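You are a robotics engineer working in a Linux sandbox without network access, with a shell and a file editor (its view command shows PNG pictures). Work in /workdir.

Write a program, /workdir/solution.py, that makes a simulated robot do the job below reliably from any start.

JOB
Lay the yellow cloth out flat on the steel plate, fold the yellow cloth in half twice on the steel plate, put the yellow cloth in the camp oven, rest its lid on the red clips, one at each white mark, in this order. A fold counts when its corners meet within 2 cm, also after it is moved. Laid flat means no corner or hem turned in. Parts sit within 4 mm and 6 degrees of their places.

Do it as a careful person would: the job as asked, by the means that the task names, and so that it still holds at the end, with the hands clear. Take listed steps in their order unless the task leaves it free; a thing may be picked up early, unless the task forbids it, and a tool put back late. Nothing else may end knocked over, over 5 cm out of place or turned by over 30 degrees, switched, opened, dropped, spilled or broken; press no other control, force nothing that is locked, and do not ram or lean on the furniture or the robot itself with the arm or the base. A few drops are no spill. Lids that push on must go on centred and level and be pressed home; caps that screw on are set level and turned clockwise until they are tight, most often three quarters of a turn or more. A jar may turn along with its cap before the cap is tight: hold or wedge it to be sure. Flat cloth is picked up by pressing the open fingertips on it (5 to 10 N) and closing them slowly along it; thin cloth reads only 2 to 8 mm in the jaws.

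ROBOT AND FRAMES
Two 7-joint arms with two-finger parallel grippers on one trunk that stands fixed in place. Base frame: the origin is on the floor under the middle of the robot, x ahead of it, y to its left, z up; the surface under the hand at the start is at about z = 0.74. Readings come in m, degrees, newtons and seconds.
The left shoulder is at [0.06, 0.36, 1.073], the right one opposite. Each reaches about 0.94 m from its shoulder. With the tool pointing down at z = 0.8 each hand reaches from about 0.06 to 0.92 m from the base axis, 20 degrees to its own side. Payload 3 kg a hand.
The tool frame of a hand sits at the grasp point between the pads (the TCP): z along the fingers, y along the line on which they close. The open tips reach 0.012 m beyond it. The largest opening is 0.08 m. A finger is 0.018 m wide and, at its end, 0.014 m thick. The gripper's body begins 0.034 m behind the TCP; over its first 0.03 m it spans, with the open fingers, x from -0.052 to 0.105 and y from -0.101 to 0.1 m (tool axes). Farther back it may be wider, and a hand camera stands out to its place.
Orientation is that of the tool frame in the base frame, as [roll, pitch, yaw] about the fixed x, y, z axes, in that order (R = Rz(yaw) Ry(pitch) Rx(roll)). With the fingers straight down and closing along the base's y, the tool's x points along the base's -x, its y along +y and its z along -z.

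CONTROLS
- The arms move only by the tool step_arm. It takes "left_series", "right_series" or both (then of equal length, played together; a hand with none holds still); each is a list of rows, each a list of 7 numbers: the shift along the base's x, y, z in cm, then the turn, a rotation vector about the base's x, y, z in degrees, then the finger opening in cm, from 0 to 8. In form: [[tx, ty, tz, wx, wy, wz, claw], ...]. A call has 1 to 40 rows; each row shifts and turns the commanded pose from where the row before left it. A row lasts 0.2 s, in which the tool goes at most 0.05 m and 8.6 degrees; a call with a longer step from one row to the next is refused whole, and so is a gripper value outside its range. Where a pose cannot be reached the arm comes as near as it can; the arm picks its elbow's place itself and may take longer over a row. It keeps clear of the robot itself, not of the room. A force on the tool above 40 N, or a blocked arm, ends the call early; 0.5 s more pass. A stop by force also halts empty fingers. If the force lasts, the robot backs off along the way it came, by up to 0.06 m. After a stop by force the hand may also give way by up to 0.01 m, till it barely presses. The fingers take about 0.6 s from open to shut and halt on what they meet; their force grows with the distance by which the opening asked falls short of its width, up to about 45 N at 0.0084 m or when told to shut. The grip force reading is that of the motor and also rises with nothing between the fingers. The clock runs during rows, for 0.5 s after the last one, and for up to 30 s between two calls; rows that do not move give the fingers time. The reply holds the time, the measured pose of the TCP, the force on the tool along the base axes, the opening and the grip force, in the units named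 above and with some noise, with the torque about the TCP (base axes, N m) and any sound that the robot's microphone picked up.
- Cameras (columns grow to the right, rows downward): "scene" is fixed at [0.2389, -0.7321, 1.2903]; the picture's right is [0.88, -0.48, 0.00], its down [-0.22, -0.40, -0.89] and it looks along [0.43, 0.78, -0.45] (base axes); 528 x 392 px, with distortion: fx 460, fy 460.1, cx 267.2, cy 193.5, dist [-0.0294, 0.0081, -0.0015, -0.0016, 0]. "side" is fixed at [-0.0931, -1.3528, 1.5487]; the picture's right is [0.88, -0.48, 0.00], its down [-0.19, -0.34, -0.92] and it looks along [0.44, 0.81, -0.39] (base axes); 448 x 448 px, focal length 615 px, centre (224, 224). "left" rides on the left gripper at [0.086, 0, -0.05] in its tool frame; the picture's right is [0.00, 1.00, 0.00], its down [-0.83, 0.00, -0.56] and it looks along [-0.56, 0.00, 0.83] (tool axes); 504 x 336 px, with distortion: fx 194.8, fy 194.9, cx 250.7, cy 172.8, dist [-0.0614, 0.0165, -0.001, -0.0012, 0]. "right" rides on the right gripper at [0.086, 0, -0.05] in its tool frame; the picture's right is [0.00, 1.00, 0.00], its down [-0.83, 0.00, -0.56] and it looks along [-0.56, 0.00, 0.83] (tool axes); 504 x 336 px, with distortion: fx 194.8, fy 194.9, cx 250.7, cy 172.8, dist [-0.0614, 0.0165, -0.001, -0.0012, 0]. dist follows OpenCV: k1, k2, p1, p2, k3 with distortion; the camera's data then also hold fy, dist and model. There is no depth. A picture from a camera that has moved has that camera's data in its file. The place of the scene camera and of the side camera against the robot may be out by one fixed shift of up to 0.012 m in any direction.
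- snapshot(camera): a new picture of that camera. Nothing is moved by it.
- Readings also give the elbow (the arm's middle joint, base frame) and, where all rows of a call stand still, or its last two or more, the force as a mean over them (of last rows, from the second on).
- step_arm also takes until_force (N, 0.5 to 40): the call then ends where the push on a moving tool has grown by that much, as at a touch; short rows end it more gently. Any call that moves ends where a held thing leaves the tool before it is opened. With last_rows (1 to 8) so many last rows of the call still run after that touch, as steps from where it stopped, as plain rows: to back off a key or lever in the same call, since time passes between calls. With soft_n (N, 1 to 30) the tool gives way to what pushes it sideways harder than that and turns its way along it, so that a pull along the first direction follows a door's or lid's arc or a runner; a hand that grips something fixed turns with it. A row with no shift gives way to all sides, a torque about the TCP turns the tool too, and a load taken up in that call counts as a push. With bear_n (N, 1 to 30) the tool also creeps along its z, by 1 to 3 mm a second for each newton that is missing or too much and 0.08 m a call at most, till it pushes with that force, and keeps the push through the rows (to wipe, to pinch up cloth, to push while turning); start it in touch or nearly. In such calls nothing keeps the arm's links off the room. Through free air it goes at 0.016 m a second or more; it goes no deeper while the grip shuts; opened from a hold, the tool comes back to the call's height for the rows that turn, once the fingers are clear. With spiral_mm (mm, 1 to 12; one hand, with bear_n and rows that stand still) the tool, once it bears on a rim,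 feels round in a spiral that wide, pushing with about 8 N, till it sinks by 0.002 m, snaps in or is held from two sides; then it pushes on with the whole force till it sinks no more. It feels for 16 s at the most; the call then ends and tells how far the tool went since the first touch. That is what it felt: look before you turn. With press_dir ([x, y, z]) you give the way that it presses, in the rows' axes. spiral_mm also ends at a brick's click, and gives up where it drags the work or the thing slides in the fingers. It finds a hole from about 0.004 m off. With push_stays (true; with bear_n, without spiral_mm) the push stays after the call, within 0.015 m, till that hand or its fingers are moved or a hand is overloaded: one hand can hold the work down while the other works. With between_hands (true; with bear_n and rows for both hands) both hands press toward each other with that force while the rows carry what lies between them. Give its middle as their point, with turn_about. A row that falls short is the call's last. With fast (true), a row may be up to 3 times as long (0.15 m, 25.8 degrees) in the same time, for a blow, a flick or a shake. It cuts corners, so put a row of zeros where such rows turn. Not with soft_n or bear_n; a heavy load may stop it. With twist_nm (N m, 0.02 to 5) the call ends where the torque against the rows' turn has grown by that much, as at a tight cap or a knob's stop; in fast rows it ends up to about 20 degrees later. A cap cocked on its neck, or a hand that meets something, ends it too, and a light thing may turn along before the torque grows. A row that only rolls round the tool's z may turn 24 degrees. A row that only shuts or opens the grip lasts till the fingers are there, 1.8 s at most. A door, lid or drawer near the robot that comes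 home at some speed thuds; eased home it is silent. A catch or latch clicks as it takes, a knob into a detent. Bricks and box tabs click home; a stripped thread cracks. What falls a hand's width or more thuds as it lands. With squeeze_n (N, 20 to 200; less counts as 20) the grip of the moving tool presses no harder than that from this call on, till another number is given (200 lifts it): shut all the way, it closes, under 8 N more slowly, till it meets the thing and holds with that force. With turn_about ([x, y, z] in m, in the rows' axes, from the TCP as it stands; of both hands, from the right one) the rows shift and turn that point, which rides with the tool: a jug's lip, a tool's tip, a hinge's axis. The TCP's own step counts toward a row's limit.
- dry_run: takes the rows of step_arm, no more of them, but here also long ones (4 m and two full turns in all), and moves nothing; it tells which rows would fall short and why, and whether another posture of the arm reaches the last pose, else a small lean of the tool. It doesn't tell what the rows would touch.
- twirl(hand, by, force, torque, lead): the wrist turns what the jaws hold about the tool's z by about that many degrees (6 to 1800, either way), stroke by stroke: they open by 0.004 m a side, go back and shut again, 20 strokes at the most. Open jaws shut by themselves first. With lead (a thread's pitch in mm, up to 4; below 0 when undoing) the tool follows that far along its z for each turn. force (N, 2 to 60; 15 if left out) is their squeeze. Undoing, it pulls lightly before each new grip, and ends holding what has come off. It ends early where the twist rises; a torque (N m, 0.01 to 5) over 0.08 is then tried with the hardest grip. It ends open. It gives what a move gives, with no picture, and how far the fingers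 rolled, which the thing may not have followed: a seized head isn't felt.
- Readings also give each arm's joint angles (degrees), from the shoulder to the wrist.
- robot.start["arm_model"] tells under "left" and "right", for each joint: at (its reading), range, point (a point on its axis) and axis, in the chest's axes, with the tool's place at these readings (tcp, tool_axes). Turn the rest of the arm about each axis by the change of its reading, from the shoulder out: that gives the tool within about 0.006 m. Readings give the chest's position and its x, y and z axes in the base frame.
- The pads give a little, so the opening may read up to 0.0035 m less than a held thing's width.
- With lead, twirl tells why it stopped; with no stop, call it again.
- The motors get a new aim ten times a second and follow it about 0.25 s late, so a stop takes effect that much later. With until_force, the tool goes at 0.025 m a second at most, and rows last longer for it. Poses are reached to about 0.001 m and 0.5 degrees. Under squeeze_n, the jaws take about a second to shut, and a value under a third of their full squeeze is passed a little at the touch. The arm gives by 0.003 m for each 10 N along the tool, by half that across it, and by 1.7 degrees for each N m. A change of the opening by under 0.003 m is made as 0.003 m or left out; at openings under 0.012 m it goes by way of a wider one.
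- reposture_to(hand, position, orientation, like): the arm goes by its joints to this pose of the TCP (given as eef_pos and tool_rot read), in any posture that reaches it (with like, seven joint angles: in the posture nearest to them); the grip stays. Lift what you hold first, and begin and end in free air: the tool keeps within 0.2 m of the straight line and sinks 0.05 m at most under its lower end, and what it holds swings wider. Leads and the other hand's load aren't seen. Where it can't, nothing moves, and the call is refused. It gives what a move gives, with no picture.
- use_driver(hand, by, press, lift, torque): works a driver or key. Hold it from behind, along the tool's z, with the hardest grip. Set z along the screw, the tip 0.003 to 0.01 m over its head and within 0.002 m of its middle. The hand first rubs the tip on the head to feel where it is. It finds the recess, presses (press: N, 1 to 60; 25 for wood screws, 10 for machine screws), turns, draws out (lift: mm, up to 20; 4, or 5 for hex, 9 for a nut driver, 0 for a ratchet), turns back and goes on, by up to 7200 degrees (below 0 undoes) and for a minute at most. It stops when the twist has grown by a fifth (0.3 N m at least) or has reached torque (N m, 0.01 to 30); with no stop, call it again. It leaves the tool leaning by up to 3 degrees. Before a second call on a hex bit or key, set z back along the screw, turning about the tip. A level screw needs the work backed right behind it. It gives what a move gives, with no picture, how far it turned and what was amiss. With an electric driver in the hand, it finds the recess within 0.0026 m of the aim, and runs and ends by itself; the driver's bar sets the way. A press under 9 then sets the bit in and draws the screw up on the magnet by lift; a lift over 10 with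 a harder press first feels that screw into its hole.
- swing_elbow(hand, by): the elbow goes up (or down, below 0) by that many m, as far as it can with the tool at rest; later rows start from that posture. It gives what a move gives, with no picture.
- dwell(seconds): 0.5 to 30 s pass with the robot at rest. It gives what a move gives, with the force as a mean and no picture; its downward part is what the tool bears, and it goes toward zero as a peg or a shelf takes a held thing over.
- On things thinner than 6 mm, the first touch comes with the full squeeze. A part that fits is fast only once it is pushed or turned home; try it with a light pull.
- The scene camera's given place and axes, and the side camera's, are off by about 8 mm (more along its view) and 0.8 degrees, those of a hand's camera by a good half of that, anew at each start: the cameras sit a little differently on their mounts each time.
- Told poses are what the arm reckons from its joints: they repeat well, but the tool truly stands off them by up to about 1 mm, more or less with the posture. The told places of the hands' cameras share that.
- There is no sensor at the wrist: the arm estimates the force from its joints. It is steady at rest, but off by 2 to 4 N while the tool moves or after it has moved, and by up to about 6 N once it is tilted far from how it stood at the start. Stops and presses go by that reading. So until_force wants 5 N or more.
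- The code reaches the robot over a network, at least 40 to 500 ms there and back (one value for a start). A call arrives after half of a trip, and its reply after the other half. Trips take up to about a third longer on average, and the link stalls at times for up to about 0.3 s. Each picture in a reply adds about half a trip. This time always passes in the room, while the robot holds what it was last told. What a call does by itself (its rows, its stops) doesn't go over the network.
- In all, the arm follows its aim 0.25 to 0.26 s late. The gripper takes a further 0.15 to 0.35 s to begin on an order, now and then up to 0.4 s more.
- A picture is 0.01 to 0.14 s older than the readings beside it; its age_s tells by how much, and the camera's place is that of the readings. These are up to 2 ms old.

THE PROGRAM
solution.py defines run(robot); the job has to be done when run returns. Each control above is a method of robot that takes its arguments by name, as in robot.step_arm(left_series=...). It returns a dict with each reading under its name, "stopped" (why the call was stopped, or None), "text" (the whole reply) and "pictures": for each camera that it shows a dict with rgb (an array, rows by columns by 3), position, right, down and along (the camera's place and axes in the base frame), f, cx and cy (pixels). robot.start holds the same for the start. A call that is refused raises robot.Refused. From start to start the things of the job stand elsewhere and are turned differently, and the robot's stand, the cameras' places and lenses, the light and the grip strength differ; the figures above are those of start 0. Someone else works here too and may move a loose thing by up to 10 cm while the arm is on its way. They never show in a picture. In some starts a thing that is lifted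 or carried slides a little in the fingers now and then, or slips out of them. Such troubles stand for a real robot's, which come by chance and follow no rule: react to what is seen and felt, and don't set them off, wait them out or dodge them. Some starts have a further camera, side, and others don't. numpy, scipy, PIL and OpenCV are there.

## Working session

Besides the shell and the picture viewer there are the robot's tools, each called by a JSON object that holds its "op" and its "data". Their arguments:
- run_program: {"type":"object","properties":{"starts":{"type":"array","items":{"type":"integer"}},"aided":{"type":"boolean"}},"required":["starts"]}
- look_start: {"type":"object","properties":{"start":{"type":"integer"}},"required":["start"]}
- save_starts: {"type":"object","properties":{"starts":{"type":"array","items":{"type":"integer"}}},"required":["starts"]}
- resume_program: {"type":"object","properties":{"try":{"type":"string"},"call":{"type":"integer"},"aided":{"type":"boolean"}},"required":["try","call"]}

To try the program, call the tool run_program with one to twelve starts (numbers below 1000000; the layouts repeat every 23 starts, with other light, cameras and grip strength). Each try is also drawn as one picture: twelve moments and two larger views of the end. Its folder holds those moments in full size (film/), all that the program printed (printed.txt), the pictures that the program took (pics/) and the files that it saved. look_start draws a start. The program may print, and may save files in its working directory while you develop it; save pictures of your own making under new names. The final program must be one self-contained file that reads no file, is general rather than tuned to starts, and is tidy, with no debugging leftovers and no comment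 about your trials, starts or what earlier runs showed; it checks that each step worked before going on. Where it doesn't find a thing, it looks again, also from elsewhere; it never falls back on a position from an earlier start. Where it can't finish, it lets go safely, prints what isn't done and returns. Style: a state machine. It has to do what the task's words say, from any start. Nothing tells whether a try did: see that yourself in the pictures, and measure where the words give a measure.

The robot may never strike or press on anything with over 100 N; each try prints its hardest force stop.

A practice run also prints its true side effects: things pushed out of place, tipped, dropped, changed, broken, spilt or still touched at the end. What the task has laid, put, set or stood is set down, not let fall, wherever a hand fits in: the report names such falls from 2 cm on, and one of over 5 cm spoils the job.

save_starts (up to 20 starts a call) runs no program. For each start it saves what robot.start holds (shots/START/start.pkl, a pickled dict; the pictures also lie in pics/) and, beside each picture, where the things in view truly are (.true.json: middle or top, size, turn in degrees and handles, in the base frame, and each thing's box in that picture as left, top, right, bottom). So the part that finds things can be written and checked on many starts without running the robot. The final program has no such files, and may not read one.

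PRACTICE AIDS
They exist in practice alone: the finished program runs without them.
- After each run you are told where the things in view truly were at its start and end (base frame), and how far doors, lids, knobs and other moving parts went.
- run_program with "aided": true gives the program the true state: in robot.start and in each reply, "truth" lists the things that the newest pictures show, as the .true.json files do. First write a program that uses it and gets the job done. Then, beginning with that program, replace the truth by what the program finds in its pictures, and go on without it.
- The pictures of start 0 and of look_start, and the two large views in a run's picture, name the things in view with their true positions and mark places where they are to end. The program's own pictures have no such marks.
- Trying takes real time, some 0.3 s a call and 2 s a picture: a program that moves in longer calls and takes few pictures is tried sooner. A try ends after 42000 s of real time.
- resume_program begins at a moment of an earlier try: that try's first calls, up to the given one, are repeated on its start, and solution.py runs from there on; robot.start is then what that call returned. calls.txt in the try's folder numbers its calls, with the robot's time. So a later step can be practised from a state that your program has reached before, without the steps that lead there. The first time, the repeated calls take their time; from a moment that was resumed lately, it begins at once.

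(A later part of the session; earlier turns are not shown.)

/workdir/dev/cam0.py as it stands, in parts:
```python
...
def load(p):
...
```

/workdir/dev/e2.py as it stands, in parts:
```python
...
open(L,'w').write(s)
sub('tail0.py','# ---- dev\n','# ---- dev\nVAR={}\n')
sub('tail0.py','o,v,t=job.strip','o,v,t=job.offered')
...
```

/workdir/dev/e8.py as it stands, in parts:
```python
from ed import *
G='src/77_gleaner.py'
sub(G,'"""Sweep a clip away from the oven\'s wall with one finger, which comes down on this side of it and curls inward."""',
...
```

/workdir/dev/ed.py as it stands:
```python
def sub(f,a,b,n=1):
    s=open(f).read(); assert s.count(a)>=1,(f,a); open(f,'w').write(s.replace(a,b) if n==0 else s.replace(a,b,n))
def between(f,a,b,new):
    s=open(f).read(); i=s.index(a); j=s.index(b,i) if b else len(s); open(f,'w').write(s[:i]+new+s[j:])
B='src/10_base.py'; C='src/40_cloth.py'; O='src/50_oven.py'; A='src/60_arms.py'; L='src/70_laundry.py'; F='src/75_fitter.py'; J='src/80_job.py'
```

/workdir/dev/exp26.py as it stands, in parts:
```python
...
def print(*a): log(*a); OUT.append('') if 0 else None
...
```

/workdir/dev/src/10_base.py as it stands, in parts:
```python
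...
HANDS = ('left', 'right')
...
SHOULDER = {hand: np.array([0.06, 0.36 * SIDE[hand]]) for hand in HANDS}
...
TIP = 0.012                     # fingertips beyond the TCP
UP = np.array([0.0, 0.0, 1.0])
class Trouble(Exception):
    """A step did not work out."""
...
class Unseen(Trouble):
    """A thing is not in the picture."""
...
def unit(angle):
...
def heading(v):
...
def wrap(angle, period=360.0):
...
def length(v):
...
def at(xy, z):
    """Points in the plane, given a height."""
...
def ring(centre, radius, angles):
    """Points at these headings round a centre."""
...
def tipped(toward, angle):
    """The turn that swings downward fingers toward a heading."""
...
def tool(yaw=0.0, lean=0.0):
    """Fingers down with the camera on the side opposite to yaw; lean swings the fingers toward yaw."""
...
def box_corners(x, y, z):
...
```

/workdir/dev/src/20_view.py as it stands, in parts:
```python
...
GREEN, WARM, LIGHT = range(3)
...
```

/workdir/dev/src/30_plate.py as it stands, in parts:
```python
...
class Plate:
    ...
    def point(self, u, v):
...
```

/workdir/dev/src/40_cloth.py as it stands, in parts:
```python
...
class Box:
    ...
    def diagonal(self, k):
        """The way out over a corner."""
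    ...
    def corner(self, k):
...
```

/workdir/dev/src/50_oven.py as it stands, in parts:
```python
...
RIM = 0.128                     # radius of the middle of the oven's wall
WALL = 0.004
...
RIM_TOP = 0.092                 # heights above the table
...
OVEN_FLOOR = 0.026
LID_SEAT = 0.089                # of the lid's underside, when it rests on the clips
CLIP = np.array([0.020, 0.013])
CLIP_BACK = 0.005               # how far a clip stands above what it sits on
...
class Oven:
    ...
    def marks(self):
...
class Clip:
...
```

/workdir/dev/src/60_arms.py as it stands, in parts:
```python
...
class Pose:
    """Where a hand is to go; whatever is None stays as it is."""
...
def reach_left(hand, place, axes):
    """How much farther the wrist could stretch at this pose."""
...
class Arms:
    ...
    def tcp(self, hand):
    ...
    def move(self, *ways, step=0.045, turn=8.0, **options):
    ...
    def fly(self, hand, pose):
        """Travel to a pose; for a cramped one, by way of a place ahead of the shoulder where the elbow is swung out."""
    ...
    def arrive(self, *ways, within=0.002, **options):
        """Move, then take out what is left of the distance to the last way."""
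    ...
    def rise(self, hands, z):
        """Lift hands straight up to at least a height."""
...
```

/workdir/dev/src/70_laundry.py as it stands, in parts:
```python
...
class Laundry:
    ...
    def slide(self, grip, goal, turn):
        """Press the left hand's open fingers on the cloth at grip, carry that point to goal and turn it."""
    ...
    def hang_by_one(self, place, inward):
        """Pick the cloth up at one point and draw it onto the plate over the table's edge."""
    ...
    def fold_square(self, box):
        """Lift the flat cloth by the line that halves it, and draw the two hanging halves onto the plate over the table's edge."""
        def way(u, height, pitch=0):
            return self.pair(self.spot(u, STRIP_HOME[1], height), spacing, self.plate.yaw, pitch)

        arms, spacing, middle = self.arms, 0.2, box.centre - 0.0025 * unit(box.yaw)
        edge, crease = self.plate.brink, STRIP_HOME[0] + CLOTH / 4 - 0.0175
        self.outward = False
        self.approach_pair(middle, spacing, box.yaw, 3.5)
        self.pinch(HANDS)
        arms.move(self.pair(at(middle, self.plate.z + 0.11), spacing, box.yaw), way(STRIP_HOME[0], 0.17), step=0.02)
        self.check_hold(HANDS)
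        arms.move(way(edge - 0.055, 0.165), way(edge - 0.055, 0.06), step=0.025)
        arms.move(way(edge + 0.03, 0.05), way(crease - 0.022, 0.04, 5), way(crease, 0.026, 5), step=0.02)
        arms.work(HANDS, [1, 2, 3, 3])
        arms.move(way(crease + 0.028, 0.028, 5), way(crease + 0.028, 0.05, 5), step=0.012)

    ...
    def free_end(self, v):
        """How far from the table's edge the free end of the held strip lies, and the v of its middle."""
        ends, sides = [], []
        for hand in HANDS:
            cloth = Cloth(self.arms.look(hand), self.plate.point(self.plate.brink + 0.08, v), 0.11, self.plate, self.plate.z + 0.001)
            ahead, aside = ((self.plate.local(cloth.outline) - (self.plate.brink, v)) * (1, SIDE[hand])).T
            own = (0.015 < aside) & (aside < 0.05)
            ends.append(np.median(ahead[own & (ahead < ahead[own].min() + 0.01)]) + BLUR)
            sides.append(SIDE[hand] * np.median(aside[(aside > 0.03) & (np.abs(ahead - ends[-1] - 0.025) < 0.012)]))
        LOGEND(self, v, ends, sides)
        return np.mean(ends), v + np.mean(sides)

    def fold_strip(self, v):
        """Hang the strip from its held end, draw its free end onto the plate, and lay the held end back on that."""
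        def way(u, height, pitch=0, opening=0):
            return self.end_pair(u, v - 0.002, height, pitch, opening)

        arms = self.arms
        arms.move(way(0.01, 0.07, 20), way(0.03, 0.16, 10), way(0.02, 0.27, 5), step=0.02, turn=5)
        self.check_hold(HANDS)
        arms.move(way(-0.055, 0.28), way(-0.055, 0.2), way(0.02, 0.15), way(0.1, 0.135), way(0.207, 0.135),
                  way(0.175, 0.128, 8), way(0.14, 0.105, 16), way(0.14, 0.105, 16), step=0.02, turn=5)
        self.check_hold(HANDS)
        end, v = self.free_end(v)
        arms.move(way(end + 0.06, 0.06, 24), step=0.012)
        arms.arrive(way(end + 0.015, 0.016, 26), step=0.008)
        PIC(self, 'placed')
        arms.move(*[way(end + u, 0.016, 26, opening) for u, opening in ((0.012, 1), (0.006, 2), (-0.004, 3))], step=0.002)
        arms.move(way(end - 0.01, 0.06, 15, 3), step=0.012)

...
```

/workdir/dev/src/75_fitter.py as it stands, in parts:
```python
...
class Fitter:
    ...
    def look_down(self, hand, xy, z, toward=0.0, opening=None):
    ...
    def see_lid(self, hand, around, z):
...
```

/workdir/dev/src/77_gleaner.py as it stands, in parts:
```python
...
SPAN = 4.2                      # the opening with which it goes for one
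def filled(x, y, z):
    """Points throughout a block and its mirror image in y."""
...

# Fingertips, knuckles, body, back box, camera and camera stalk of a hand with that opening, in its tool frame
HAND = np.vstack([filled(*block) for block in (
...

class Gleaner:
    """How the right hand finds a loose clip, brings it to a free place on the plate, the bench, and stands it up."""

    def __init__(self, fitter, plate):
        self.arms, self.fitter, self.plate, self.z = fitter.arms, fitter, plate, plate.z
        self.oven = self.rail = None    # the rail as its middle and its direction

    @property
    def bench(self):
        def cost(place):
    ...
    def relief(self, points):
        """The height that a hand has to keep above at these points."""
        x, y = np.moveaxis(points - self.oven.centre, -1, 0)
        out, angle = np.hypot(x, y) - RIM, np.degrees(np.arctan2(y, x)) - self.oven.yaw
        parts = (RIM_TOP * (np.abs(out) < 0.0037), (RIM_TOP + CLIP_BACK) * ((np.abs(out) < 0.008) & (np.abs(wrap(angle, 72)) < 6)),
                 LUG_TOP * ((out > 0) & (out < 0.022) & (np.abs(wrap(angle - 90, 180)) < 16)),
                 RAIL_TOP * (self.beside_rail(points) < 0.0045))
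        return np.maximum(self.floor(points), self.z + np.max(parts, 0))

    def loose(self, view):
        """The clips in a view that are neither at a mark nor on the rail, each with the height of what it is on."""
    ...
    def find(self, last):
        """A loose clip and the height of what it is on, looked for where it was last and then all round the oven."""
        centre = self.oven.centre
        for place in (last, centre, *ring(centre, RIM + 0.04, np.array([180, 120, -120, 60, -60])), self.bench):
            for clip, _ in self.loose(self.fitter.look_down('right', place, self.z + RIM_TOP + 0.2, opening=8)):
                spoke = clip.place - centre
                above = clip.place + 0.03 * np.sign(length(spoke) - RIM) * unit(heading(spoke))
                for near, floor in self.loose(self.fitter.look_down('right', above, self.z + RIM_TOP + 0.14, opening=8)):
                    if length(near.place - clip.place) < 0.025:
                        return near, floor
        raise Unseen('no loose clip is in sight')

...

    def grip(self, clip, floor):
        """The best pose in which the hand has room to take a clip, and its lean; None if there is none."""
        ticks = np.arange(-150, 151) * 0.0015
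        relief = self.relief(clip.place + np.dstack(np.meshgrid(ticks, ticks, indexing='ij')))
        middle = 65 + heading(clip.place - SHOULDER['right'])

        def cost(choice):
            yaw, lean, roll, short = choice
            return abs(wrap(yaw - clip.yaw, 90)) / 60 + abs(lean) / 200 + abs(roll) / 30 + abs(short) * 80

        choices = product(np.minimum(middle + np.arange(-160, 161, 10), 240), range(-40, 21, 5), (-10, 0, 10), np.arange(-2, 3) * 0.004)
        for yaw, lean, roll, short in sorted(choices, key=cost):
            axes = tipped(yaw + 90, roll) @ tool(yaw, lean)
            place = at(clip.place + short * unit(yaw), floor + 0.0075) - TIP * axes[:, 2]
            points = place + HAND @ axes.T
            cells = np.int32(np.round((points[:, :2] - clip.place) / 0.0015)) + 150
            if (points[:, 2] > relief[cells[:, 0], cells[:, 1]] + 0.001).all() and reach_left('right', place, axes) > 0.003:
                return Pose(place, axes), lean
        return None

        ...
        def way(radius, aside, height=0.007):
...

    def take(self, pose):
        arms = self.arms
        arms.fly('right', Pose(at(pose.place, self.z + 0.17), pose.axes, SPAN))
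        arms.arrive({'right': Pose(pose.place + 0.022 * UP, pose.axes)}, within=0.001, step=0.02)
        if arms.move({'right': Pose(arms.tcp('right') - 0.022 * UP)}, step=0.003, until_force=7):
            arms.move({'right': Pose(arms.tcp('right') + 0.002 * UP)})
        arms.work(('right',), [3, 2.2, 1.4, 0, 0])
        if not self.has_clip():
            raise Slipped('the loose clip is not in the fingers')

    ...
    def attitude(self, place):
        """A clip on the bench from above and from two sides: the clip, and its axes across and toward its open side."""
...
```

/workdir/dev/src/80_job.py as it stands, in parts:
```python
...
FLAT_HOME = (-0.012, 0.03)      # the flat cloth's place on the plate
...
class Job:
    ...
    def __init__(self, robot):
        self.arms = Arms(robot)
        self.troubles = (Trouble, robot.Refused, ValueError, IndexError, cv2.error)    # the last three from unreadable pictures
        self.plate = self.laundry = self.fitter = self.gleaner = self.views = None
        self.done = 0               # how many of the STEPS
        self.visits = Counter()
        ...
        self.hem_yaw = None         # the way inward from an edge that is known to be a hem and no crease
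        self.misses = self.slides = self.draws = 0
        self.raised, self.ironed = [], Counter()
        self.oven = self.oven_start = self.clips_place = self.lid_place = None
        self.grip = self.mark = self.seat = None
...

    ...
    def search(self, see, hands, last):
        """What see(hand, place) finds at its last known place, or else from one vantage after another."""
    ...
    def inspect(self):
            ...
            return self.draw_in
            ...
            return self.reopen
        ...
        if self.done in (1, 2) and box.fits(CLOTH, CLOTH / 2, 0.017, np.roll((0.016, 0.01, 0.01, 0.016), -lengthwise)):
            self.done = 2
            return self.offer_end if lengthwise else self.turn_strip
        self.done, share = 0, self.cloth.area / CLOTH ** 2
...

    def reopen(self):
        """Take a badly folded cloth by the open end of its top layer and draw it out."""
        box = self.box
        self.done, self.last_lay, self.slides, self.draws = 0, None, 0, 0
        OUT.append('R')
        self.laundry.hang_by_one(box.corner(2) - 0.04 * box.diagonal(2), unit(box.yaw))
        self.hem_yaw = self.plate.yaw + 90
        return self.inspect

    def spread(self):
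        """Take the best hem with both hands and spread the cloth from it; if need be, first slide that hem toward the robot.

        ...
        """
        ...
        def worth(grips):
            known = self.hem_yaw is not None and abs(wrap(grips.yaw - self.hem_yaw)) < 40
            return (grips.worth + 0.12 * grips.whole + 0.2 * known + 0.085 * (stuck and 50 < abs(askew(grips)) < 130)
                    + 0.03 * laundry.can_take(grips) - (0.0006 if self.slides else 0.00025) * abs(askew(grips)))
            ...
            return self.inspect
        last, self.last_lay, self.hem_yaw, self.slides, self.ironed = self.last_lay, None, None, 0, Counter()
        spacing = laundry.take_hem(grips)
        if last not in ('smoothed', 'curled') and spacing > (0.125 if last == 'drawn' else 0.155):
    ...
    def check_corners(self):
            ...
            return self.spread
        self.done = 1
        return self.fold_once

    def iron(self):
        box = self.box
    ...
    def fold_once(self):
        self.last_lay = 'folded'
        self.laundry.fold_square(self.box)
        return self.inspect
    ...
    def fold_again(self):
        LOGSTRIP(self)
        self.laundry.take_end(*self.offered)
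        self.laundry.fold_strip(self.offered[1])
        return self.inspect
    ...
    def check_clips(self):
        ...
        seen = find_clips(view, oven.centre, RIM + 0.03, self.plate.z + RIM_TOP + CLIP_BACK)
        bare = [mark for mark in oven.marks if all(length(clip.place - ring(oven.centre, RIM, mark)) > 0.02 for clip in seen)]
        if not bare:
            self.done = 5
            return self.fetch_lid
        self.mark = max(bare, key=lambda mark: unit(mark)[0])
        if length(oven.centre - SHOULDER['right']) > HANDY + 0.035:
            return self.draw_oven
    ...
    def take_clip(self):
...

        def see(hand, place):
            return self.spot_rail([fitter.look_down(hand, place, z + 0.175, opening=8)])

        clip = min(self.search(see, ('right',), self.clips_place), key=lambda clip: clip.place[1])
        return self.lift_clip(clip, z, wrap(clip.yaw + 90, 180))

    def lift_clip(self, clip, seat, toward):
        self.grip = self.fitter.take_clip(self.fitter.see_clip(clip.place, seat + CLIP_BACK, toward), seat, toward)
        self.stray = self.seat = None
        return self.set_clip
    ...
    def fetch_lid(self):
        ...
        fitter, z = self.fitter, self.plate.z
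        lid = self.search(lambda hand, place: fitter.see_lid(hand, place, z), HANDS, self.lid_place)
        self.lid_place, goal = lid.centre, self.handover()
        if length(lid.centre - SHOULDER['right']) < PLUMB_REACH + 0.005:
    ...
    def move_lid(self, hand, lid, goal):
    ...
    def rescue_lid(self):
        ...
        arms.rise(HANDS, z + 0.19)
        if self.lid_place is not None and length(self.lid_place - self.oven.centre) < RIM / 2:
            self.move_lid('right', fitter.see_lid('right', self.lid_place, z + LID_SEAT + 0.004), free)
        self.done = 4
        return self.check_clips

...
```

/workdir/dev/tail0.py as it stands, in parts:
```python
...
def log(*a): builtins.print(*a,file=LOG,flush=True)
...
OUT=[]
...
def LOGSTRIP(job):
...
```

```bash
cd /workdir/dev; for s in 305 308; do grep -E "^stray" ../runs/144_start$s/log.txt | cut -c1-130; done; n=$(grep -n "^stray" ../runs/144_start305/log.txt | sed -n 2p | cut -d: -f1); sed -n "$n,$((n+16))p" ../runs/144_start305/log.txt | cut -c1-170; python3 - <<'EOF'
import pickle
o=pickle.load(open('/workdir/runs/144_start305/v131.pkl','rb'))
for t in o['truth']:
    if t['name'] in('camp oven','rim clip'): print(t)
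EOF
grep -E "^look .* find_clip" ../runs/144_start305/log.txt | cut -c1-12 | tr '\n' ' '; grep -E "^look .* find_clip" ../runs/144_start308/log.txt | cut -c1-12 | tr '\n' ' '
```

```text
stray (699 -287) 0.768 [-3.6 -0.1] -2.7 [21.8 13.9] [0.703, -0.287, 0.776] 0
stray (699 -287) 0.768 [-2.8  0.2] -3.6 [21.6 13.8] [0.702, -0.287, 0.776] 0
stray (699 -287) 0.768 [-3.  -0.8] -1.2 [21.7 13.6] [0.702, -0.286, 0.776] 0
stray (698 -286) 0.768 [-3.7 -0.3] -3.4 [21.5 13.6] [0.702, -0.286, 0.776] 0
stray (697 -286) 0.768 [-3.7 -0.1] 0.8 [22.  13.6] [0.701, -0.286, 0.776] 0
stray (698 -274) 0.768 [-3.  -0.9] -2.7 [21.3 13.9] [0.701, -0.273, 0.776] 0
stray (698 -274) 0.768 [-3.2 -0.8] -3.4 [21.3 13.9] [0.701, -0.273, 0.776] 0
stray (698 -273) 0.768 [-3.  -0.5] -3.0 [20.6 14. ] [0.701, -0.273, 0.776] 0
stray (708 -288) 0.768 [-2.2 -0.2] -2.4 [20.9 20.4] [0.71, -0.288, 0.772] 90
stray (728 -317) 0.768 [-1.7 -0.1] -1.4 [21.1 20.4] [0.73, -0.317, 0.772] 90
stray (743 -303) 0.768 [-1.9 -0.2] -0.6 [21.2 20.7] [0.745, -0.303, 0.772] 90
stray (683 -247) 0.768 [-1.2 -1. ] 2.0 [22.3 20.1] [0.684, -0.246, 0.772] 90
stray (694 -277) 0.768 [-1.3 -1.1] 0.3 [22.1 20.3] [0.695, -0.276, 0.772] 90
stray (684 -249) 0.768 [-1.4 -1.2] -0.1 [21.9 20.5] [0.685, -0.248, 0.772] 90
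stray (698 -278) 0.768 [-1.6 -1.3] 0.3 [21.7 20.7] [0.7, -0.277, 0.772] 90
stray (689 -247) 0.768 [-1.7 -0.8] 2.6 [21.8 20.5] [0.691, -0.246, 0.772] 90
stray (708 -277) 0.768 [-0.9 -0.6] 1.6 [21.7 20.4] [0.709, -0.276, 0.772] 90
stray (702 -242) 0.768 [-1.7 -0.5] 0.4 [21.5 20.4] [0.704, -0.242, 0.772] 90
stray (699 -287) 0.768 [-2.8  0.2] -3.6 [21.6 13.8] [0.702, -0.287, 0.776] 0
  2683.4 r(705 -279 980) q69/-75/34 y180 w80.1 F(-0 2 -0)  
  2687.4 r(674 -292 904) q-3/0/86 y100 w80.1 F(0 -0 1)  
  2689.1 r(660 -294 833) q-2/-0/78 y100 w80.1 F(-1 -1 1)  
  2691.5 r(659 -295 822) q-2/0/76 y100 w79.8 F(-1 -2 3) {'until_force': 5} stopped in row 7 (right hand): the force on the tool changed by as much as was asked; the comma
  2693.5 r(678 -291 823) q-2/0/80 y100 w80.1 F(-1 -2 2) {'bear_n': 4, 'press_dir': [0, 0, -1]} 
  2694.6 r(678 -291 884) q-2/-0/85 y100 w80.1 F(0 -1 1)  
  2695.8 r(679 -291 981) q-1/-1/95 y100 w80.1 F(0 -1 2)  
  2699.4 r(702 -258 990) q25/-34/15 y181 w80.1 F(-2 3 0)  
  2702.4 r(649 -287 948) q70/-81/27 y180 w80.1 F(-1 2 0)  
  2703.5 r(650 -286 948) q70/-81/27 y180 w80.1 F(-1 2 0)  
look 133 find_clip right 2703.5 (768 -359 772)(764 -359 767)(760 -354 776)(768 -355 776) 0.26 0.786
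  2705.0 r(680 -281 887) q58/-92/28 y180 w80.1 F(-3 1 1)  
look 134 find_clip right 2705.0 (768 -359 772)(764 -359 767)(760 -354 776)(768 -355 776) 0.26 0.786
stray (699 -287) 0.768 [-3.  -0.8] -1.2 [21.7 13.6] [0.702, -0.286, 0.776] 0
  2707.1 r(704 -279 980) q69/-74/34 y180 w80.1 F(-2 0 -1)  
  2711.2 r(674 -292 904) q-3/0/86 y100 w80.1 F(-2 -2 3)  
{'name': 'camp oven', 'centre': [0.81, -0.267, 0.786], 'size': [0.26, 0.292, 0.092], 'yaw': -103.0, 'tilt': 0, 'foot_top_z': [0.74, 0.832]}
{'name': 'rim clip', 'centre': [0.601, -0.122, 0.76], 'size': [0.02, 0.013, 0.02], 'yaw': -90.0, 'tilt': 0, 'foot_top_z': [0.75, 0.77]}
{'name': 'rim clip', 'centre': [0.601, -0.176, 0.76], 'size': [0.02, 0.013, 0.02], 'yaw': -90.0, 'tilt': 0, 'foot_top_z': [0.75, 0.77]}
{'name': 'rim clip', 'centre': [0.702, -0.287, 0.776], 'size': [0.02, 0.013, 0.02], 'yaw': -145.0, 'tilt': 0, 'foot_top_z': [0.766, 0.786]}
{'name': 'rim clip', 'centre': [0.908, -0.184, 0.827], 'size': [0.02, 0.013, 0.02], 'yaw': -49.0, 'tilt': 2, 'foot_top_z': [0.817, 0.837]}
{'name': 'rim clip', 'centre': [0.92, -0.334, 0.827], 'size': [0.02, 0.013, 0.02], 'yaw': -121.0, 'tilt': 2, 'foot_top_z': [0.817, 0.837]}
look 129 fin look 130 fin look 131 fin look 132 fin look 133 fin look 134 fin look 135 fin look 136 fin look 137 fin look 138 fin look 139 fin look 140 fin look 141 fin look 142 fin look 143 fin look 144 fin look 145 fin look 146 fin look 147 fin look 148 fin look 149 fin look 150 fin look 66 find look 67 find look 68 find look 69 find look 70 find look 71 find look 72 find look 73 find look 74 find look 75 find look 76 find look 77 find look 78 find look 79 find 
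```

```bash
cd /workdir/dev; cp -r src src_old6; python3 - <<'EOF'
from ed import *
sub(L,"box.centre - 0.0025 * unit(box.yaw)","box.centre - 0.0045 * unit(box.yaw)")
sub(L,"return np.mean(ends), v + np.mean(sides)","return np.mean(ends), v + np.mean(sides) + 0.0025")
sub(L,"""        arms.arrive(way(end + 0.015, 0.016, 26), step=0.008)""","""        arms.arrive(way(end + 0.017, 0.016, 26), step=0.008)""")
sub(L,"((0.012, 1), (0.006, 2), (-0.004, 3))","((0.014, 1), (0.008, 2), (-0.002, 3))")
sub(J,"""        self.done = 1
        return self.fold_once

    def iron(self):""","""
        def harm(quarters):
            return np.maximum(np.roll(heights, quarters) - 0.005, 0) @ (1, 0, 1, 1) + 0.0015 * (quarters != 0)

        self.quarters = min((0, -1, 1, 2), key=harm) if self.quarters is None else 0
        if self.quarters:
            return self.turn_square
        self.done = 1
        return self.fold_once

    def turn_square(self):
        \"\"\"Turn a corner that keeps curling up to the near left, from where it ends beneath all other layers.\"\"\"
        OUT.append('Q%d' % self.quarters)
        self.ironed = np.roll(self.ironed, self.quarters)
        self.laundry.slide(self.box.centre, self.plate.point(*FLAT_HOME), wrap(self.plate.yaw - self.box.yaw + 90 * self.quarters))
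        return self.inspect

    def iron(self):""")
sub(J,"""        self.raised, self.ironed = [], Counter()
""","""        self.raised, self.ironed = [], np.zeros(4)
        self.quarters = None        # by how many right angles the flat cloth is turned before it is folded
""")
sub(J,"""        last, self.last_lay, self.hem_yaw, self.slides, self.ironed = self.last_lay, None, None, 0, Counter()
""","""        last, self.last_lay, self.hem_yaw, self.slides = self.last_lay, None, None, 0
        self.ironed, self.quarters = np.zeros(4), None
""")
sub(J,"self.misses = self.slides = self.draws = 0","self.misses = self.slides = self.draws = self.fumbles = 0")
sub(J,"""            self.done = 2
            return self.offer_end if lengthwise else self.turn_strip""","""            self.done = 2
            return self.reopen if self.fumbles >= 3 else self.offer_end if lengthwise else self.turn_strip""")
sub(J,"""        self.last_lay = 'folded'
""","""        self.last_lay, self.fumbles = 'folded', 0
""")
sub(J,"""        LOGSTRIP(self)
""","""        LOGSTRIP(self)
        self.fumbles += 1
""")
between(J,"    def reopen(self):","    def spread(self):",'''    def reopen(self):
        """Take a badly folded cloth by its near right corner and draw it out."""
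        box = self.box
        self.done, self.last_lay, self.hem_yaw, self.slides, self.draws = 0, 'drawn', None, 0, 0
        OUT.append('R')
        self.laundry.hang_by_one(box.corner(2) - 0.04 * box.diagonal(2), unit(box.yaw))
        return self.inspect

''')
sub(J,"""        lid = self.search(lambda hand, place: fitter.see_lid(hand, place, z), HANDS, self.lid_place)
""","""
        def see(hand, place):
            lid = fitter.see_lid(hand, place, z)
            if length(lid.centre - self.oven.centre) < RIM:
                raise Unseen('this is the oven and not its lid')
            return lid

        lid = self.search(see, HANDS, self.lid_place)
""")
sub(J,"""        if self.lid_place is not None and length(self.lid_place - self.oven.centre) < RIM / 2:
            self.move_lid('right', fitter.see_lid('right', self.lid_place, z + LID_SEAT + 0.004), free)
""","""        if self.lid_place is not None and length(self.lid_place - self.oven.centre) < RIM / 2:
            place, self.lid_place = self.lid_place, None
            self.move_lid('right', fitter.see_lid('right', place, z + LID_SEAT + 0.004), free)
""")
EOF
grep -n "hem_yaw" src/*.py
```

```text
src/80_job.py:31:        self.hem_yaw = None         # the way inward from an edge that is known to be a hem and no crease
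src/80_job.py:198:        self.last_lay, self.hem_yaw, self.slides, self.draws, self.misses = None, None, 0, 0, self.misses + 1
src/80_job.py:214:        self.done, self.last_lay, self.hem_yaw, self.slides, self.draws = 0, 'drawn', None, 0, 0
src/80_job.py:232:            known = self.hem_yaw is not None and abs(wrap(grips.yaw - self.hem_yaw)) < 40
src/80_job.py:244:            self.hem_yaw = self.hem_yaw and self.hem_yaw + turn
src/80_job.py:247:        last, self.last_lay, self.hem_yaw, self.slides = self.last_lay, None, None, 0
```

```bash
cd /workdir/dev; python3 - <<'EOF'
from ed import *
sub(J,"""        self.hem_yaw = None         # the way inward from an edge that is known to be a hem and no crease
""","")
sub(J,"self.last_lay, self.hem_yaw, self.slides, self.draws, self.misses = None, None, 0, 0, self.misses + 1","self.last_lay, self.slides, self.draws, self.misses = None, 0, 0, self.misses + 1")
sub(J,"self.done, self.last_lay, self.hem_yaw, self.slides, self.draws = 0, 'drawn', None, 0, 0","self.done, self.last_lay, self.slides, self.draws = 0, 'drawn', 0, 0")
sub(J,"""            known = self.hem_yaw is not None and abs(wrap(grips.yaw - self.hem_yaw)) < 40
""","")
sub(J," + 0.2 * known","")
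sub(J,"""            self.hem_yaw = self.hem_yaw and self.hem_yaw + turn
""","")
sub(J,"last, self.last_lay, self.hem_yaw, self.slides = self.last_lay, None, None, 0","last, self.last_lay, self.slides = self.last_lay, None, 0")
EOF
cat > t_plough.py <<'EOF'
from lib import *
def hand(opening):
    y=opening/200
    return np.vstack([filled(*b) for b in (((-0.009, 0.009), (y, y+0.014), (-0.01, TIP)), ((-0.011, 0.011), (y+0.004, y+0.026), (-0.034, -0.015)),
    ((-0.019, 0.019), (0.0, 0.094), (-0.1, -0.034)), ((-0.052, -0.02), (0.0, 0.015), (-0.08, -0.04)),
    ((0.072, 0.105), (0.0, 0.015), (-0.065, -0.035)), ((0.02, 0.072), (0.0, 0.006), (-0.11, -0.075)))])
H=hand(8)
class P: z=0.74
class F: arms=None
g=Gleaner(F,P); g.oven=Oven(np.array([0.80,-0.23]),-100); g.rail=(np.array([0.597,-0.22]),np.array([0,1.0]))
def path(place,side,flip,tilt,share):
    c=g.oven.centre; r0=length(place-c); R=0.045
    psi=heading(place-c)+side*(90+np.interp(r0,(0.1,0.112),(25,8)))
    pivot=place+R*unit(psi+side*90); out=[]
    for s in np.arange(-0.012,0.07,0.009):
        p=psi+side*np.degrees(s/R); q=pivot-R*unit(p+side*90); f=q-0.019*unit(p)
        spoke=heading(f-c); h=p-side*90; d=wrap(h-spoke)
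        axes=tipped(spoke+share*d,tilt)@tool(h+90*flip)
        tip=np.array([[x,flip*y,TIP] for x in (-0.009,0.009) for y in (0.04,0.054)])@axes.T
        assert tip[:,2].mean()<(TIP*axes[2,2]),'wrong finger'
        pos=at(f-tip[:,:2].mean(0),P.z+OVEN_FLOOR+0.003-tip[:,2].min())
        over=max(0,np.linalg.norm((pos+tip)[:,:2]-c,axis=1).max()-0.1235); pos[:2]-=over*unit(spoke)
        out.append((pos,axes,length(q-c),over,d))
        if length(q-c)<0.086: break
    return out
def clear(pos,axes):
    p=pos+H@axes.T; return (p[:,2]-g.relief(p[:,:2]))
if __name__=='__main__':
  for share in (1,0.5,0):
    for tilt in (30,35,40,45):
        res=[]
        for a in range(0,360,20):
            best=''
            for side in (1,-1):
                ok=0
                for flip in (1,-1):
                    W=path(ring(g.oven.centre,0.112,a),side,flip,tilt,share)
                    n=0
                    for pos,axes,r,over,d in W:
                        if clear(pos,axes).min()<0.0005 or reach_left('right',pos,axes)<0.003: break
                        n+=1
                    ok=max(ok,n)
                best+=str(ok)
            res.append(best)
        print(share,tilt,len(W),' '.join(res))
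  print([(round(r*1000),round(o*1000,1),round(d)) for _,_,r,o,d in W])
EOF
python3 t_plough.py
```

```text
1 30 9 00 00 00 00 00 00 00 00 00 00 00 00 00 00 00 00 00 00
1 35 9 00 00 01 04 34 40 13 04 40 41 04 44 40 33 04 43 40 10
1 40 9 50 00 31 09 38 30 13 00 08 51 15 88 00 33 00 83 51 13
1 45 9 60 00 32 00 38 00 23 00 08 51 15 82 00 32 00 83 51 14
0.5 30 9 00 00 00 00 00 00 00 00 00 00 00 00 00 00 00 00 00 00
0.5 35 9 00 00 00 00 99 00 00 09 90 00 00 99 90 00 09 99 00 00
0.5 40 9 88 80 31 08 88 80 13 08 88 41 15 88 80 33 08 88 51 14
0.5 45 9 80 00 32 08 88 70 23 00 08 41 15 87 00 33 00 88 51 14
0 30 9 00 00 00 00 00 00 00 00 00 00 00 00 00 00 00 00 00 00
0 35 9 10 00 00 00 33 00 00 01 23 00 00 32 10 00 01 23 00 00
0 40 9 40 00 11 01 33 10 11 00 04 11 11 30 10 11 01 03 11 11
0 45 9 42 20 31 08 33 80 13 02 24 51 15 32 20 22 02 23 51 15
[(113, 0, -8), (112, 0, -15), (111, np.float64(0.1), -22), (108, np.float64(0.2), -28), (105, 0, -35), (100, 0, -42), (95, 0, -49), (89, 0, -55), (82, 0, -62)]
```

```bash
cd /workdir/dev; cat exp45.py; cat queue.txt; cat callat.py; grep -H '^VAR' ../runs/1{39,40,41,42,43}_start*/log.txt | cut -c1-400
```

```text
def run(robot):
    V=pop(); job=restore(robot,V['run']); job.done=4; VAR.update(V); arms=job.arms; z=job.plate.z; drops=list(V.get('drops',[]))
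    job.see_oven(); job.oven_start=job.oven
    view=job.fitter.look_down('right',np.array([0.6,-0.22]),z+0.2,opening=8); job.gleaner.rail=fit_line(np.array([c.place for c in job.spot_rail([view])]))
    state=job.check_clips; prev=None
    try:
        for _ in range(V.get('n',90)):
            job.visits[state.__name__]+=1; TAG[0]=state.__name__
            try:
                if state==job.set_clip and prev==job.take_clip and drops:
                    r,a,lean=drops.pop(0); prev=None; OUT.append('| D%d,%d'%(r,a))
                    arms.carry('right',Pose(at(ring(job.oven.centre,r/1000,a),z+RIM_TOP+0.045),tool(180,lean))); arms.work(('right',),[4,4,4]); raise Slipped('drop')
                prev=state; state=state()
            except Trouble as t: LOGFAIL(state); print(t); state=job.recovery(state)
            if not state or state.__name__ in V.get('stop',('fetch_lid',)) or arms.knocks>2: break
        OUT.append(clipstate(job))
    except Exception: log(traceback.format_exc()); OUT.append('CRASH')
    log('OUT',*OUT); print(*OUT)
# callat.py run 'pattern' nth starts... : the number of the snapshot call of that look
import sys,re
run,pat,nth=sys.argv[1:4]; out={}
for s in sys.argv[4:]:
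    d='/workdir/runs/%s_start%s/'%(run,s); looks=[l.split() for l in open(d+'log.txt') if l.startswith('look')]
    L=[l for l in looks if re.search(pat,' '.join(l[:4]))]
    if not L: continue
    t=float(L[int(nth)][4]); C=[l.split() for l in open(d+'calls.txt') if l[0].isdigit()]
    out[int(s)]=[int(c[0]) for c in C if float(c[1])>=t-0.05 and c[3]=='snapshot'][0]
print(out)
../runs/139_start200/log.txt:VAR dict(run='134_start200',drops=[(230,120,-10),(105,30,-20),(165,-140,-40),(100,200,0),(30,0,-30)])
```

```bash
cd /workdir/dev; python3 - <<'EOF'
from ed import *
G='src/77_gleaner.py'
between(G,"# Fingertips, knuckles","class Gleaner",'''def hand_points(opening):
    """Fingertips, knuckles, body, back box, camera and camera stalk of a hand, in its tool frame."""
    pad = opening / 200
    return np.vstack([filled(*block) for block in (
        ((-0.009, 0.009), (pad, pad + 0.014), (-0.01, TIP)), ((-0.011, 0.011), (pad + 0.004, pad + 0.026), (-0.034, -0.015)),
        ((-0.019, 0.019), (0.0, 0.094), (-0.1, -0.034)), ((-0.052, -0.02), (0.0, 0.015), (-0.08, -0.04)),
        ((0.072, 0.105), (0.0, 0.015), (-0.065, -0.035)), ((0.02, 0.072), (0.0, 0.006), (-0.11, -0.075)))])


''')
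sub(G,"""        self.oven = self.rail = None    # the rail as its middle and its direction
""","""        self.oven = self.rail = None    # the rail as its middle and its direction
        self.taken = np.ones(5, bool)   # which of the oven's marks have a clip
        self.view = None                # in which the loose clip was found
""")
sub(G,"""        parts = (RIM_TOP * (np.abs(out) < 0.0037), (RIM_TOP + CLIP_BACK) * ((np.abs(out) < 0.008) & (np.abs(wrap(angle, 72)) < 6)),
""","""        at_clip = (np.abs(wrap(angle, 72)) < 6) & self.taken[np.int32(np.round(angle / 72)) % 5]
        parts = (RIM_TOP * (np.abs(out) < 0.0037), (RIM_TOP + CLIP_BACK) * ((np.abs(out) < 0.008) & at_clip),
""")
sub(G,"""                for near, floor in self.loose(self.fitter.look_down('right', above, self.z + RIM_TOP + 0.14, opening=8)):
""","""                self.view = self.fitter.look_down('right', above, self.z + RIM_TOP + 0.14, opening=8)
                for near, floor in self.loose(self.view):
""")
between(G,"    def grip(self, clip, floor):","    def take(self, pose):",'''    def room(self, around, opening):
        """A test of whether the right hand, so far open, gets to a pose near this place without touching anything."""
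        ticks, hand = np.arange(-170, 171) * 0.0015, hand_points(opening)
        relief = self.relief(around + np.dstack(np.meshgrid(ticks, ticks, indexing='ij')))
        middle = 65 + heading(around - SHOULDER['right'])

        def test(pose):
            points = pose.place + hand @ pose.axes.T
            cells = np.int32(np.round((points[:, :2] - around) / 0.0015)) + 170
            yaw = attitude('right', pose.axes)[2]
            return ((points[:, 2] > relief[cells[:, 0], cells[:, 1]] + 0.001).all()
                    and reach_left('right', pose.place, pose.axes) > 0.003 and abs(yaw - middle) < 162 and yaw < 240)

        return test

    def grip(self, clip, floor):
        """The best pose in which the hand has room to take a clip, and its lean; None if there is none."""
        def cost(choice):
            yaw, lean, roll, short = choice
            return abs(wrap(yaw - clip.yaw, 90)) / 60 + abs(lean) / 200 + abs(roll) / 30 + abs(short) * 80

        has_room = self.room(clip.place, SPAN)
        for yaw, lean, roll, short in sorted(product(range(0, 360, 10), range(-40, 21, 5), (-10, 0, 10), np.arange(-2, 3) * 0.004), key=cost):
            axes = tipped(yaw + 90, roll) @ tool(yaw, lean)
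            pose = Pose(at(clip.place + short * unit(yaw), floor + 0.0075) - TIP * axes[:, 2], axes)
            if has_room(pose):
                return pose, lean
        return None

    def furrow(self, clip, side, finger, tilt, gap):
        """A curve along which the side of one finger pushes a clip away from the oven's wall: the poses, each with the clip's place.

        The other finger stays outside the wall. The hand is tilted outward and the fingertip keeps this gap from the wall.
        """
        centre, bend = self.oven.centre, 0.045
        start = heading(clip.place - centre) + side * np.interp(length(clip.place - centre), (0.1, 0.112), (25, 8))
        for outward in start + side * np.arange(-15, 80, 9):
            pushed = clip.place + bend * (unit(outward) - unit(start))
            behind = pushed - 0.019 * unit(outward + 90 * side)
            spoke = heading(behind - centre)
            axes = tipped(spoke + wrap(outward - spoke) / 2, tilt) @ tool(outward + 90 * finger)
            tip = box_corners((-0.009, 0.009), (0.04 * finger, 0.054 * finger), (TIP,)) @ axes.T
            place = at(behind - tip[:, :2].mean(0), self.z + OVEN_FLOOR + 0.003 - tip[:, 2].min())
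            excess = np.linalg.norm((place + tip)[:, :2] - centre, axis=1).max() + gap - RIM + WALL / 2
            yield Pose(place - at(max(0.0, excess) * unit(spoke), 0), axes, 8), pushed

    def rake(self, clip, side):
        """Get a clip away from the oven's wall, along the furrow that takes it farthest; toward this side, if that is as good."""
        arms, has_room, options = self.arms, self.room(clip.place, 8), []
        for choice in product((side, -side), (1, -1), (38, 35, 41), (0.0025, 0.005, 0.009)):
            poses, radius = [], RIM
            for pose, pushed in self.furrow(clip, *choice):
                on_cloth = self.view.sample(at(pushed[None], self.z + OVEN_FLOOR + 0.005))[0, WARM] > 0.3 and len(poses) > 4
                if radius < 0.084 or on_cloth or not has_room(pose):
                    break
                poses.append(pose)
                radius = length(pushed - self.oven.centre)
            if len(poses) > 3:
                options.append((max(radius, 0.086) + 2 * choice[3] + 0.006 * (choice[0] != side), choice, poses))
        if not options:
            raise Trouble('the hand has no room beside the loose clip')
        _, choice, (first, *poses) = min(options, key=lambda option: option[0])
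        LOGRAKE(choice, len(poses))
        arms.fly('right', Pose(first.place + 0.1 * UP, first.axes, 8))
        arms.arrive({'right': Pose(first.place + 0.024 * UP, first.axes)}, within=0.001, step=0.02)
        with suppress(Unreachable):
            arms.move({'right': Pose(arms.tcp('right') - 0.034 * UP)}, step=0.003, until_force=6)
            high = arms.tcp('right')[2] + 0.004 - first.place[2]
            LOGRAKE('high', round(1000 * high))
            if high < 0.007:
                arms.move({'right': Pose(first.place + high * UP)})
                arms.move(*[{'right': Pose(pose.place + high * UP, pose.axes)} for pose in poses], step=0.004, turn=3, until_force=12)
        arms.rise(('right',), self.z + RIM_TOP + 0.05)

''')
sub(J,"""        bare = [mark for mark in oven.marks if all(length(clip.place - ring(oven.centre, RIM, mark)) > 0.02 for clip in seen)]
        if not bare:
            self.done = 5
            return self.fetch_lid
        self.mark = max(bare, key=lambda mark: unit(mark)[0])
""","""        taken = np.array([any(length(clip.place - place) < 0.02 for clip in seen) for place in ring(oven.centre, RIM, oven.marks)])
        self.gleaner.taken = taken
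        if taken.all():
            self.done = 5
            return self.fetch_lid
        self.mark = max(oven.marks[~taken], key=lambda mark: unit(mark)[0])
""")
open('tail0.py','a').write("def LOGRAKE(*a): log('rake',*a); OUT.append(str(a[1]))\n")
EOF
cat > t_rake.py <<'EOF'
import lib,time
from lib import *
class Stop(Exception): pass
R=[]
def LOGRAKE(c,n): R[:]=[c,n]; raise Stop
lib.LOGRAKE=LOGRAKE
class P: z=0.74
class F: arms=None
class V:
    def sample(s,p): return np.zeros((1,3))
g=Gleaner(F,P); g.oven=Oven(np.array([0.80,-0.23]),-100); g.rail=(np.array([0.597,-0.22]),np.array([0,1.0])); g.view=V()
for taken in ([1,1,1,1,1],[0,1,1,0,0]):
    g.taken=np.array(taken,bool)
    for a in range(0,360,12):
        t=time.time()
        try: g.rake(Clip(ring(g.oven.centre,0.112,a),0,CLIP),1)
        except Stop: print(a,R[0][0],R[0][2],R[0][3],'n',R[1],end=' | ')
        except Trouble: print(a,'NONE',end=' | ')
    print('%.2f'%(time.time()-t))
for r in (0.08,0.085,0.09,0.095,0.1):
    t=time.time(); print(r,''.join('x' if g.grip(Clip(ring(g.oven.centre,r,a),20,CLIP),0.766) else '.' for a in range(0,360,20)),'%.1f'%((time.time()-t)/18))
EOF
python3 t_rake.py; cat final.py | head -30
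```

```text
0 1 38 0.0025 n 8 | 12 1 41 0.0025 n 10 | 24 1 38 0.005 n 9 | 36 1 35 0.009 n 10 | 48 1 41 0.009 n 10 | 60 1 38 0.009 n 9 | 72 1 41 0.0025 n 9 | 84 1 38 0.0025 n 8 | 96 1 38 0.0025 n 6 | 108 -1 41 0.009 n 10 | 120 -1 35 0.009 n 10 | 132 -1 41 0.0025 n 10 | 144 -1 35 0.0025 n 10 | 156 -1 35 0.0025 n 10 | 168 -1 35 0.009 n 9 | 180 -1 41 0.009 n 10 | 192 1 41 0.009 n 10 | 204 -1 41 0.0025 n 10 | 216 1 41 0.0025 n 9 | 228 1 35 0.0025 n 10 | 240 1 41 0.0025 n 10 | 252 1 35 0.009 n 10 | 264 1 41 0.009 n 10 | 276 -1 38 0.0025 n 9 | 288 1 41 0.0025 n 9 | 300 1 41 0.0025 n 10 | 312 1 41 0.0025 n 10 | 324 1 35 0.009 n 10 | 336 1 41 0.009 n 10 | 348 1 38 0.009 n 9 | 0.02
0 1 38 0.0025 n 8 | 12 1 41 0.0025 n 10 | 24 1 38 0.005 n 9 | 36 1 35 0.009 n 10 | 48 1 41 0.009 n 10 | 60 1 41 0.009 n 10 | 72 1 38 0.0025 n 9 | 84 1 38 0.0025 n 8 | 96 -1 35 0.0025 n 9 | 108 -1 35 0.0025 n 10 | 120 -1 35 0.0025 n 10 | 132 -1 35 0.0025 n 10 | 144 -1 35 0.0025 n 10 | 156 -1 35 0.0025 n 10 | 168 -1 35 0.0025 n 10 | 180 -1 35 0.0025 n 10 | 192 1 35 0.0025 n 10 | 204 1 35 0.0025 n 10 | 216 1 35 0.0025 n 10 | 228 1 35 0.0025 n 10 | 240 1 35 0.0025 n 10 | 252 1 35 0.0025 n 10 | 264 1 35 0.0025 n 10 | 276 1 38 0.0025 n 9 | 288 1 35 0.0025 n 9 | 300 1 41 0.0025 n 10 | 312 1 41 0.0025 n 10 | 324 1 35 0.009 n 10 | 336 1 41 0.009 n 10 | 348 1 38 0.009 n 9 | 0.02
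0.08 xxxxxxxxxxxxxxxxxx 0.1
0.085 xxxxxxxxxxxxxxxxxx 0.2
0.09 xxx..xxxxxxxxxxxxx 0.2
0.095 xxx...xxxxxxxxxxxx 0.3
0.1 x.x...xx....xx.xxx 0.7
# builds the clean single file
import re,glob,sys
s=''.join(open(f).read() for f in sorted(glob.glob('/workdir/dev/src/*.py')))
out=[l for l in s.split('\n') if not re.match(r'\s*(LOG[A-Z]+\(|OUT[.\[]|TAG\[|PIC\(|log\()',l)]
s='\n'.join(out).rstrip('\n')+'\n'
s=re.sub(r'\n{4,}','\n\n\n',s)
open('/workdir/solution.py','w').write(s)
print(len(s.split('\n')),'lines; longest',max(map(len,out)), 'leftovers',re.findall(r'\b(?:LOG\w+|OUT|TAG|PIC|VAR|log)\b(?!\(picture)',s))
```

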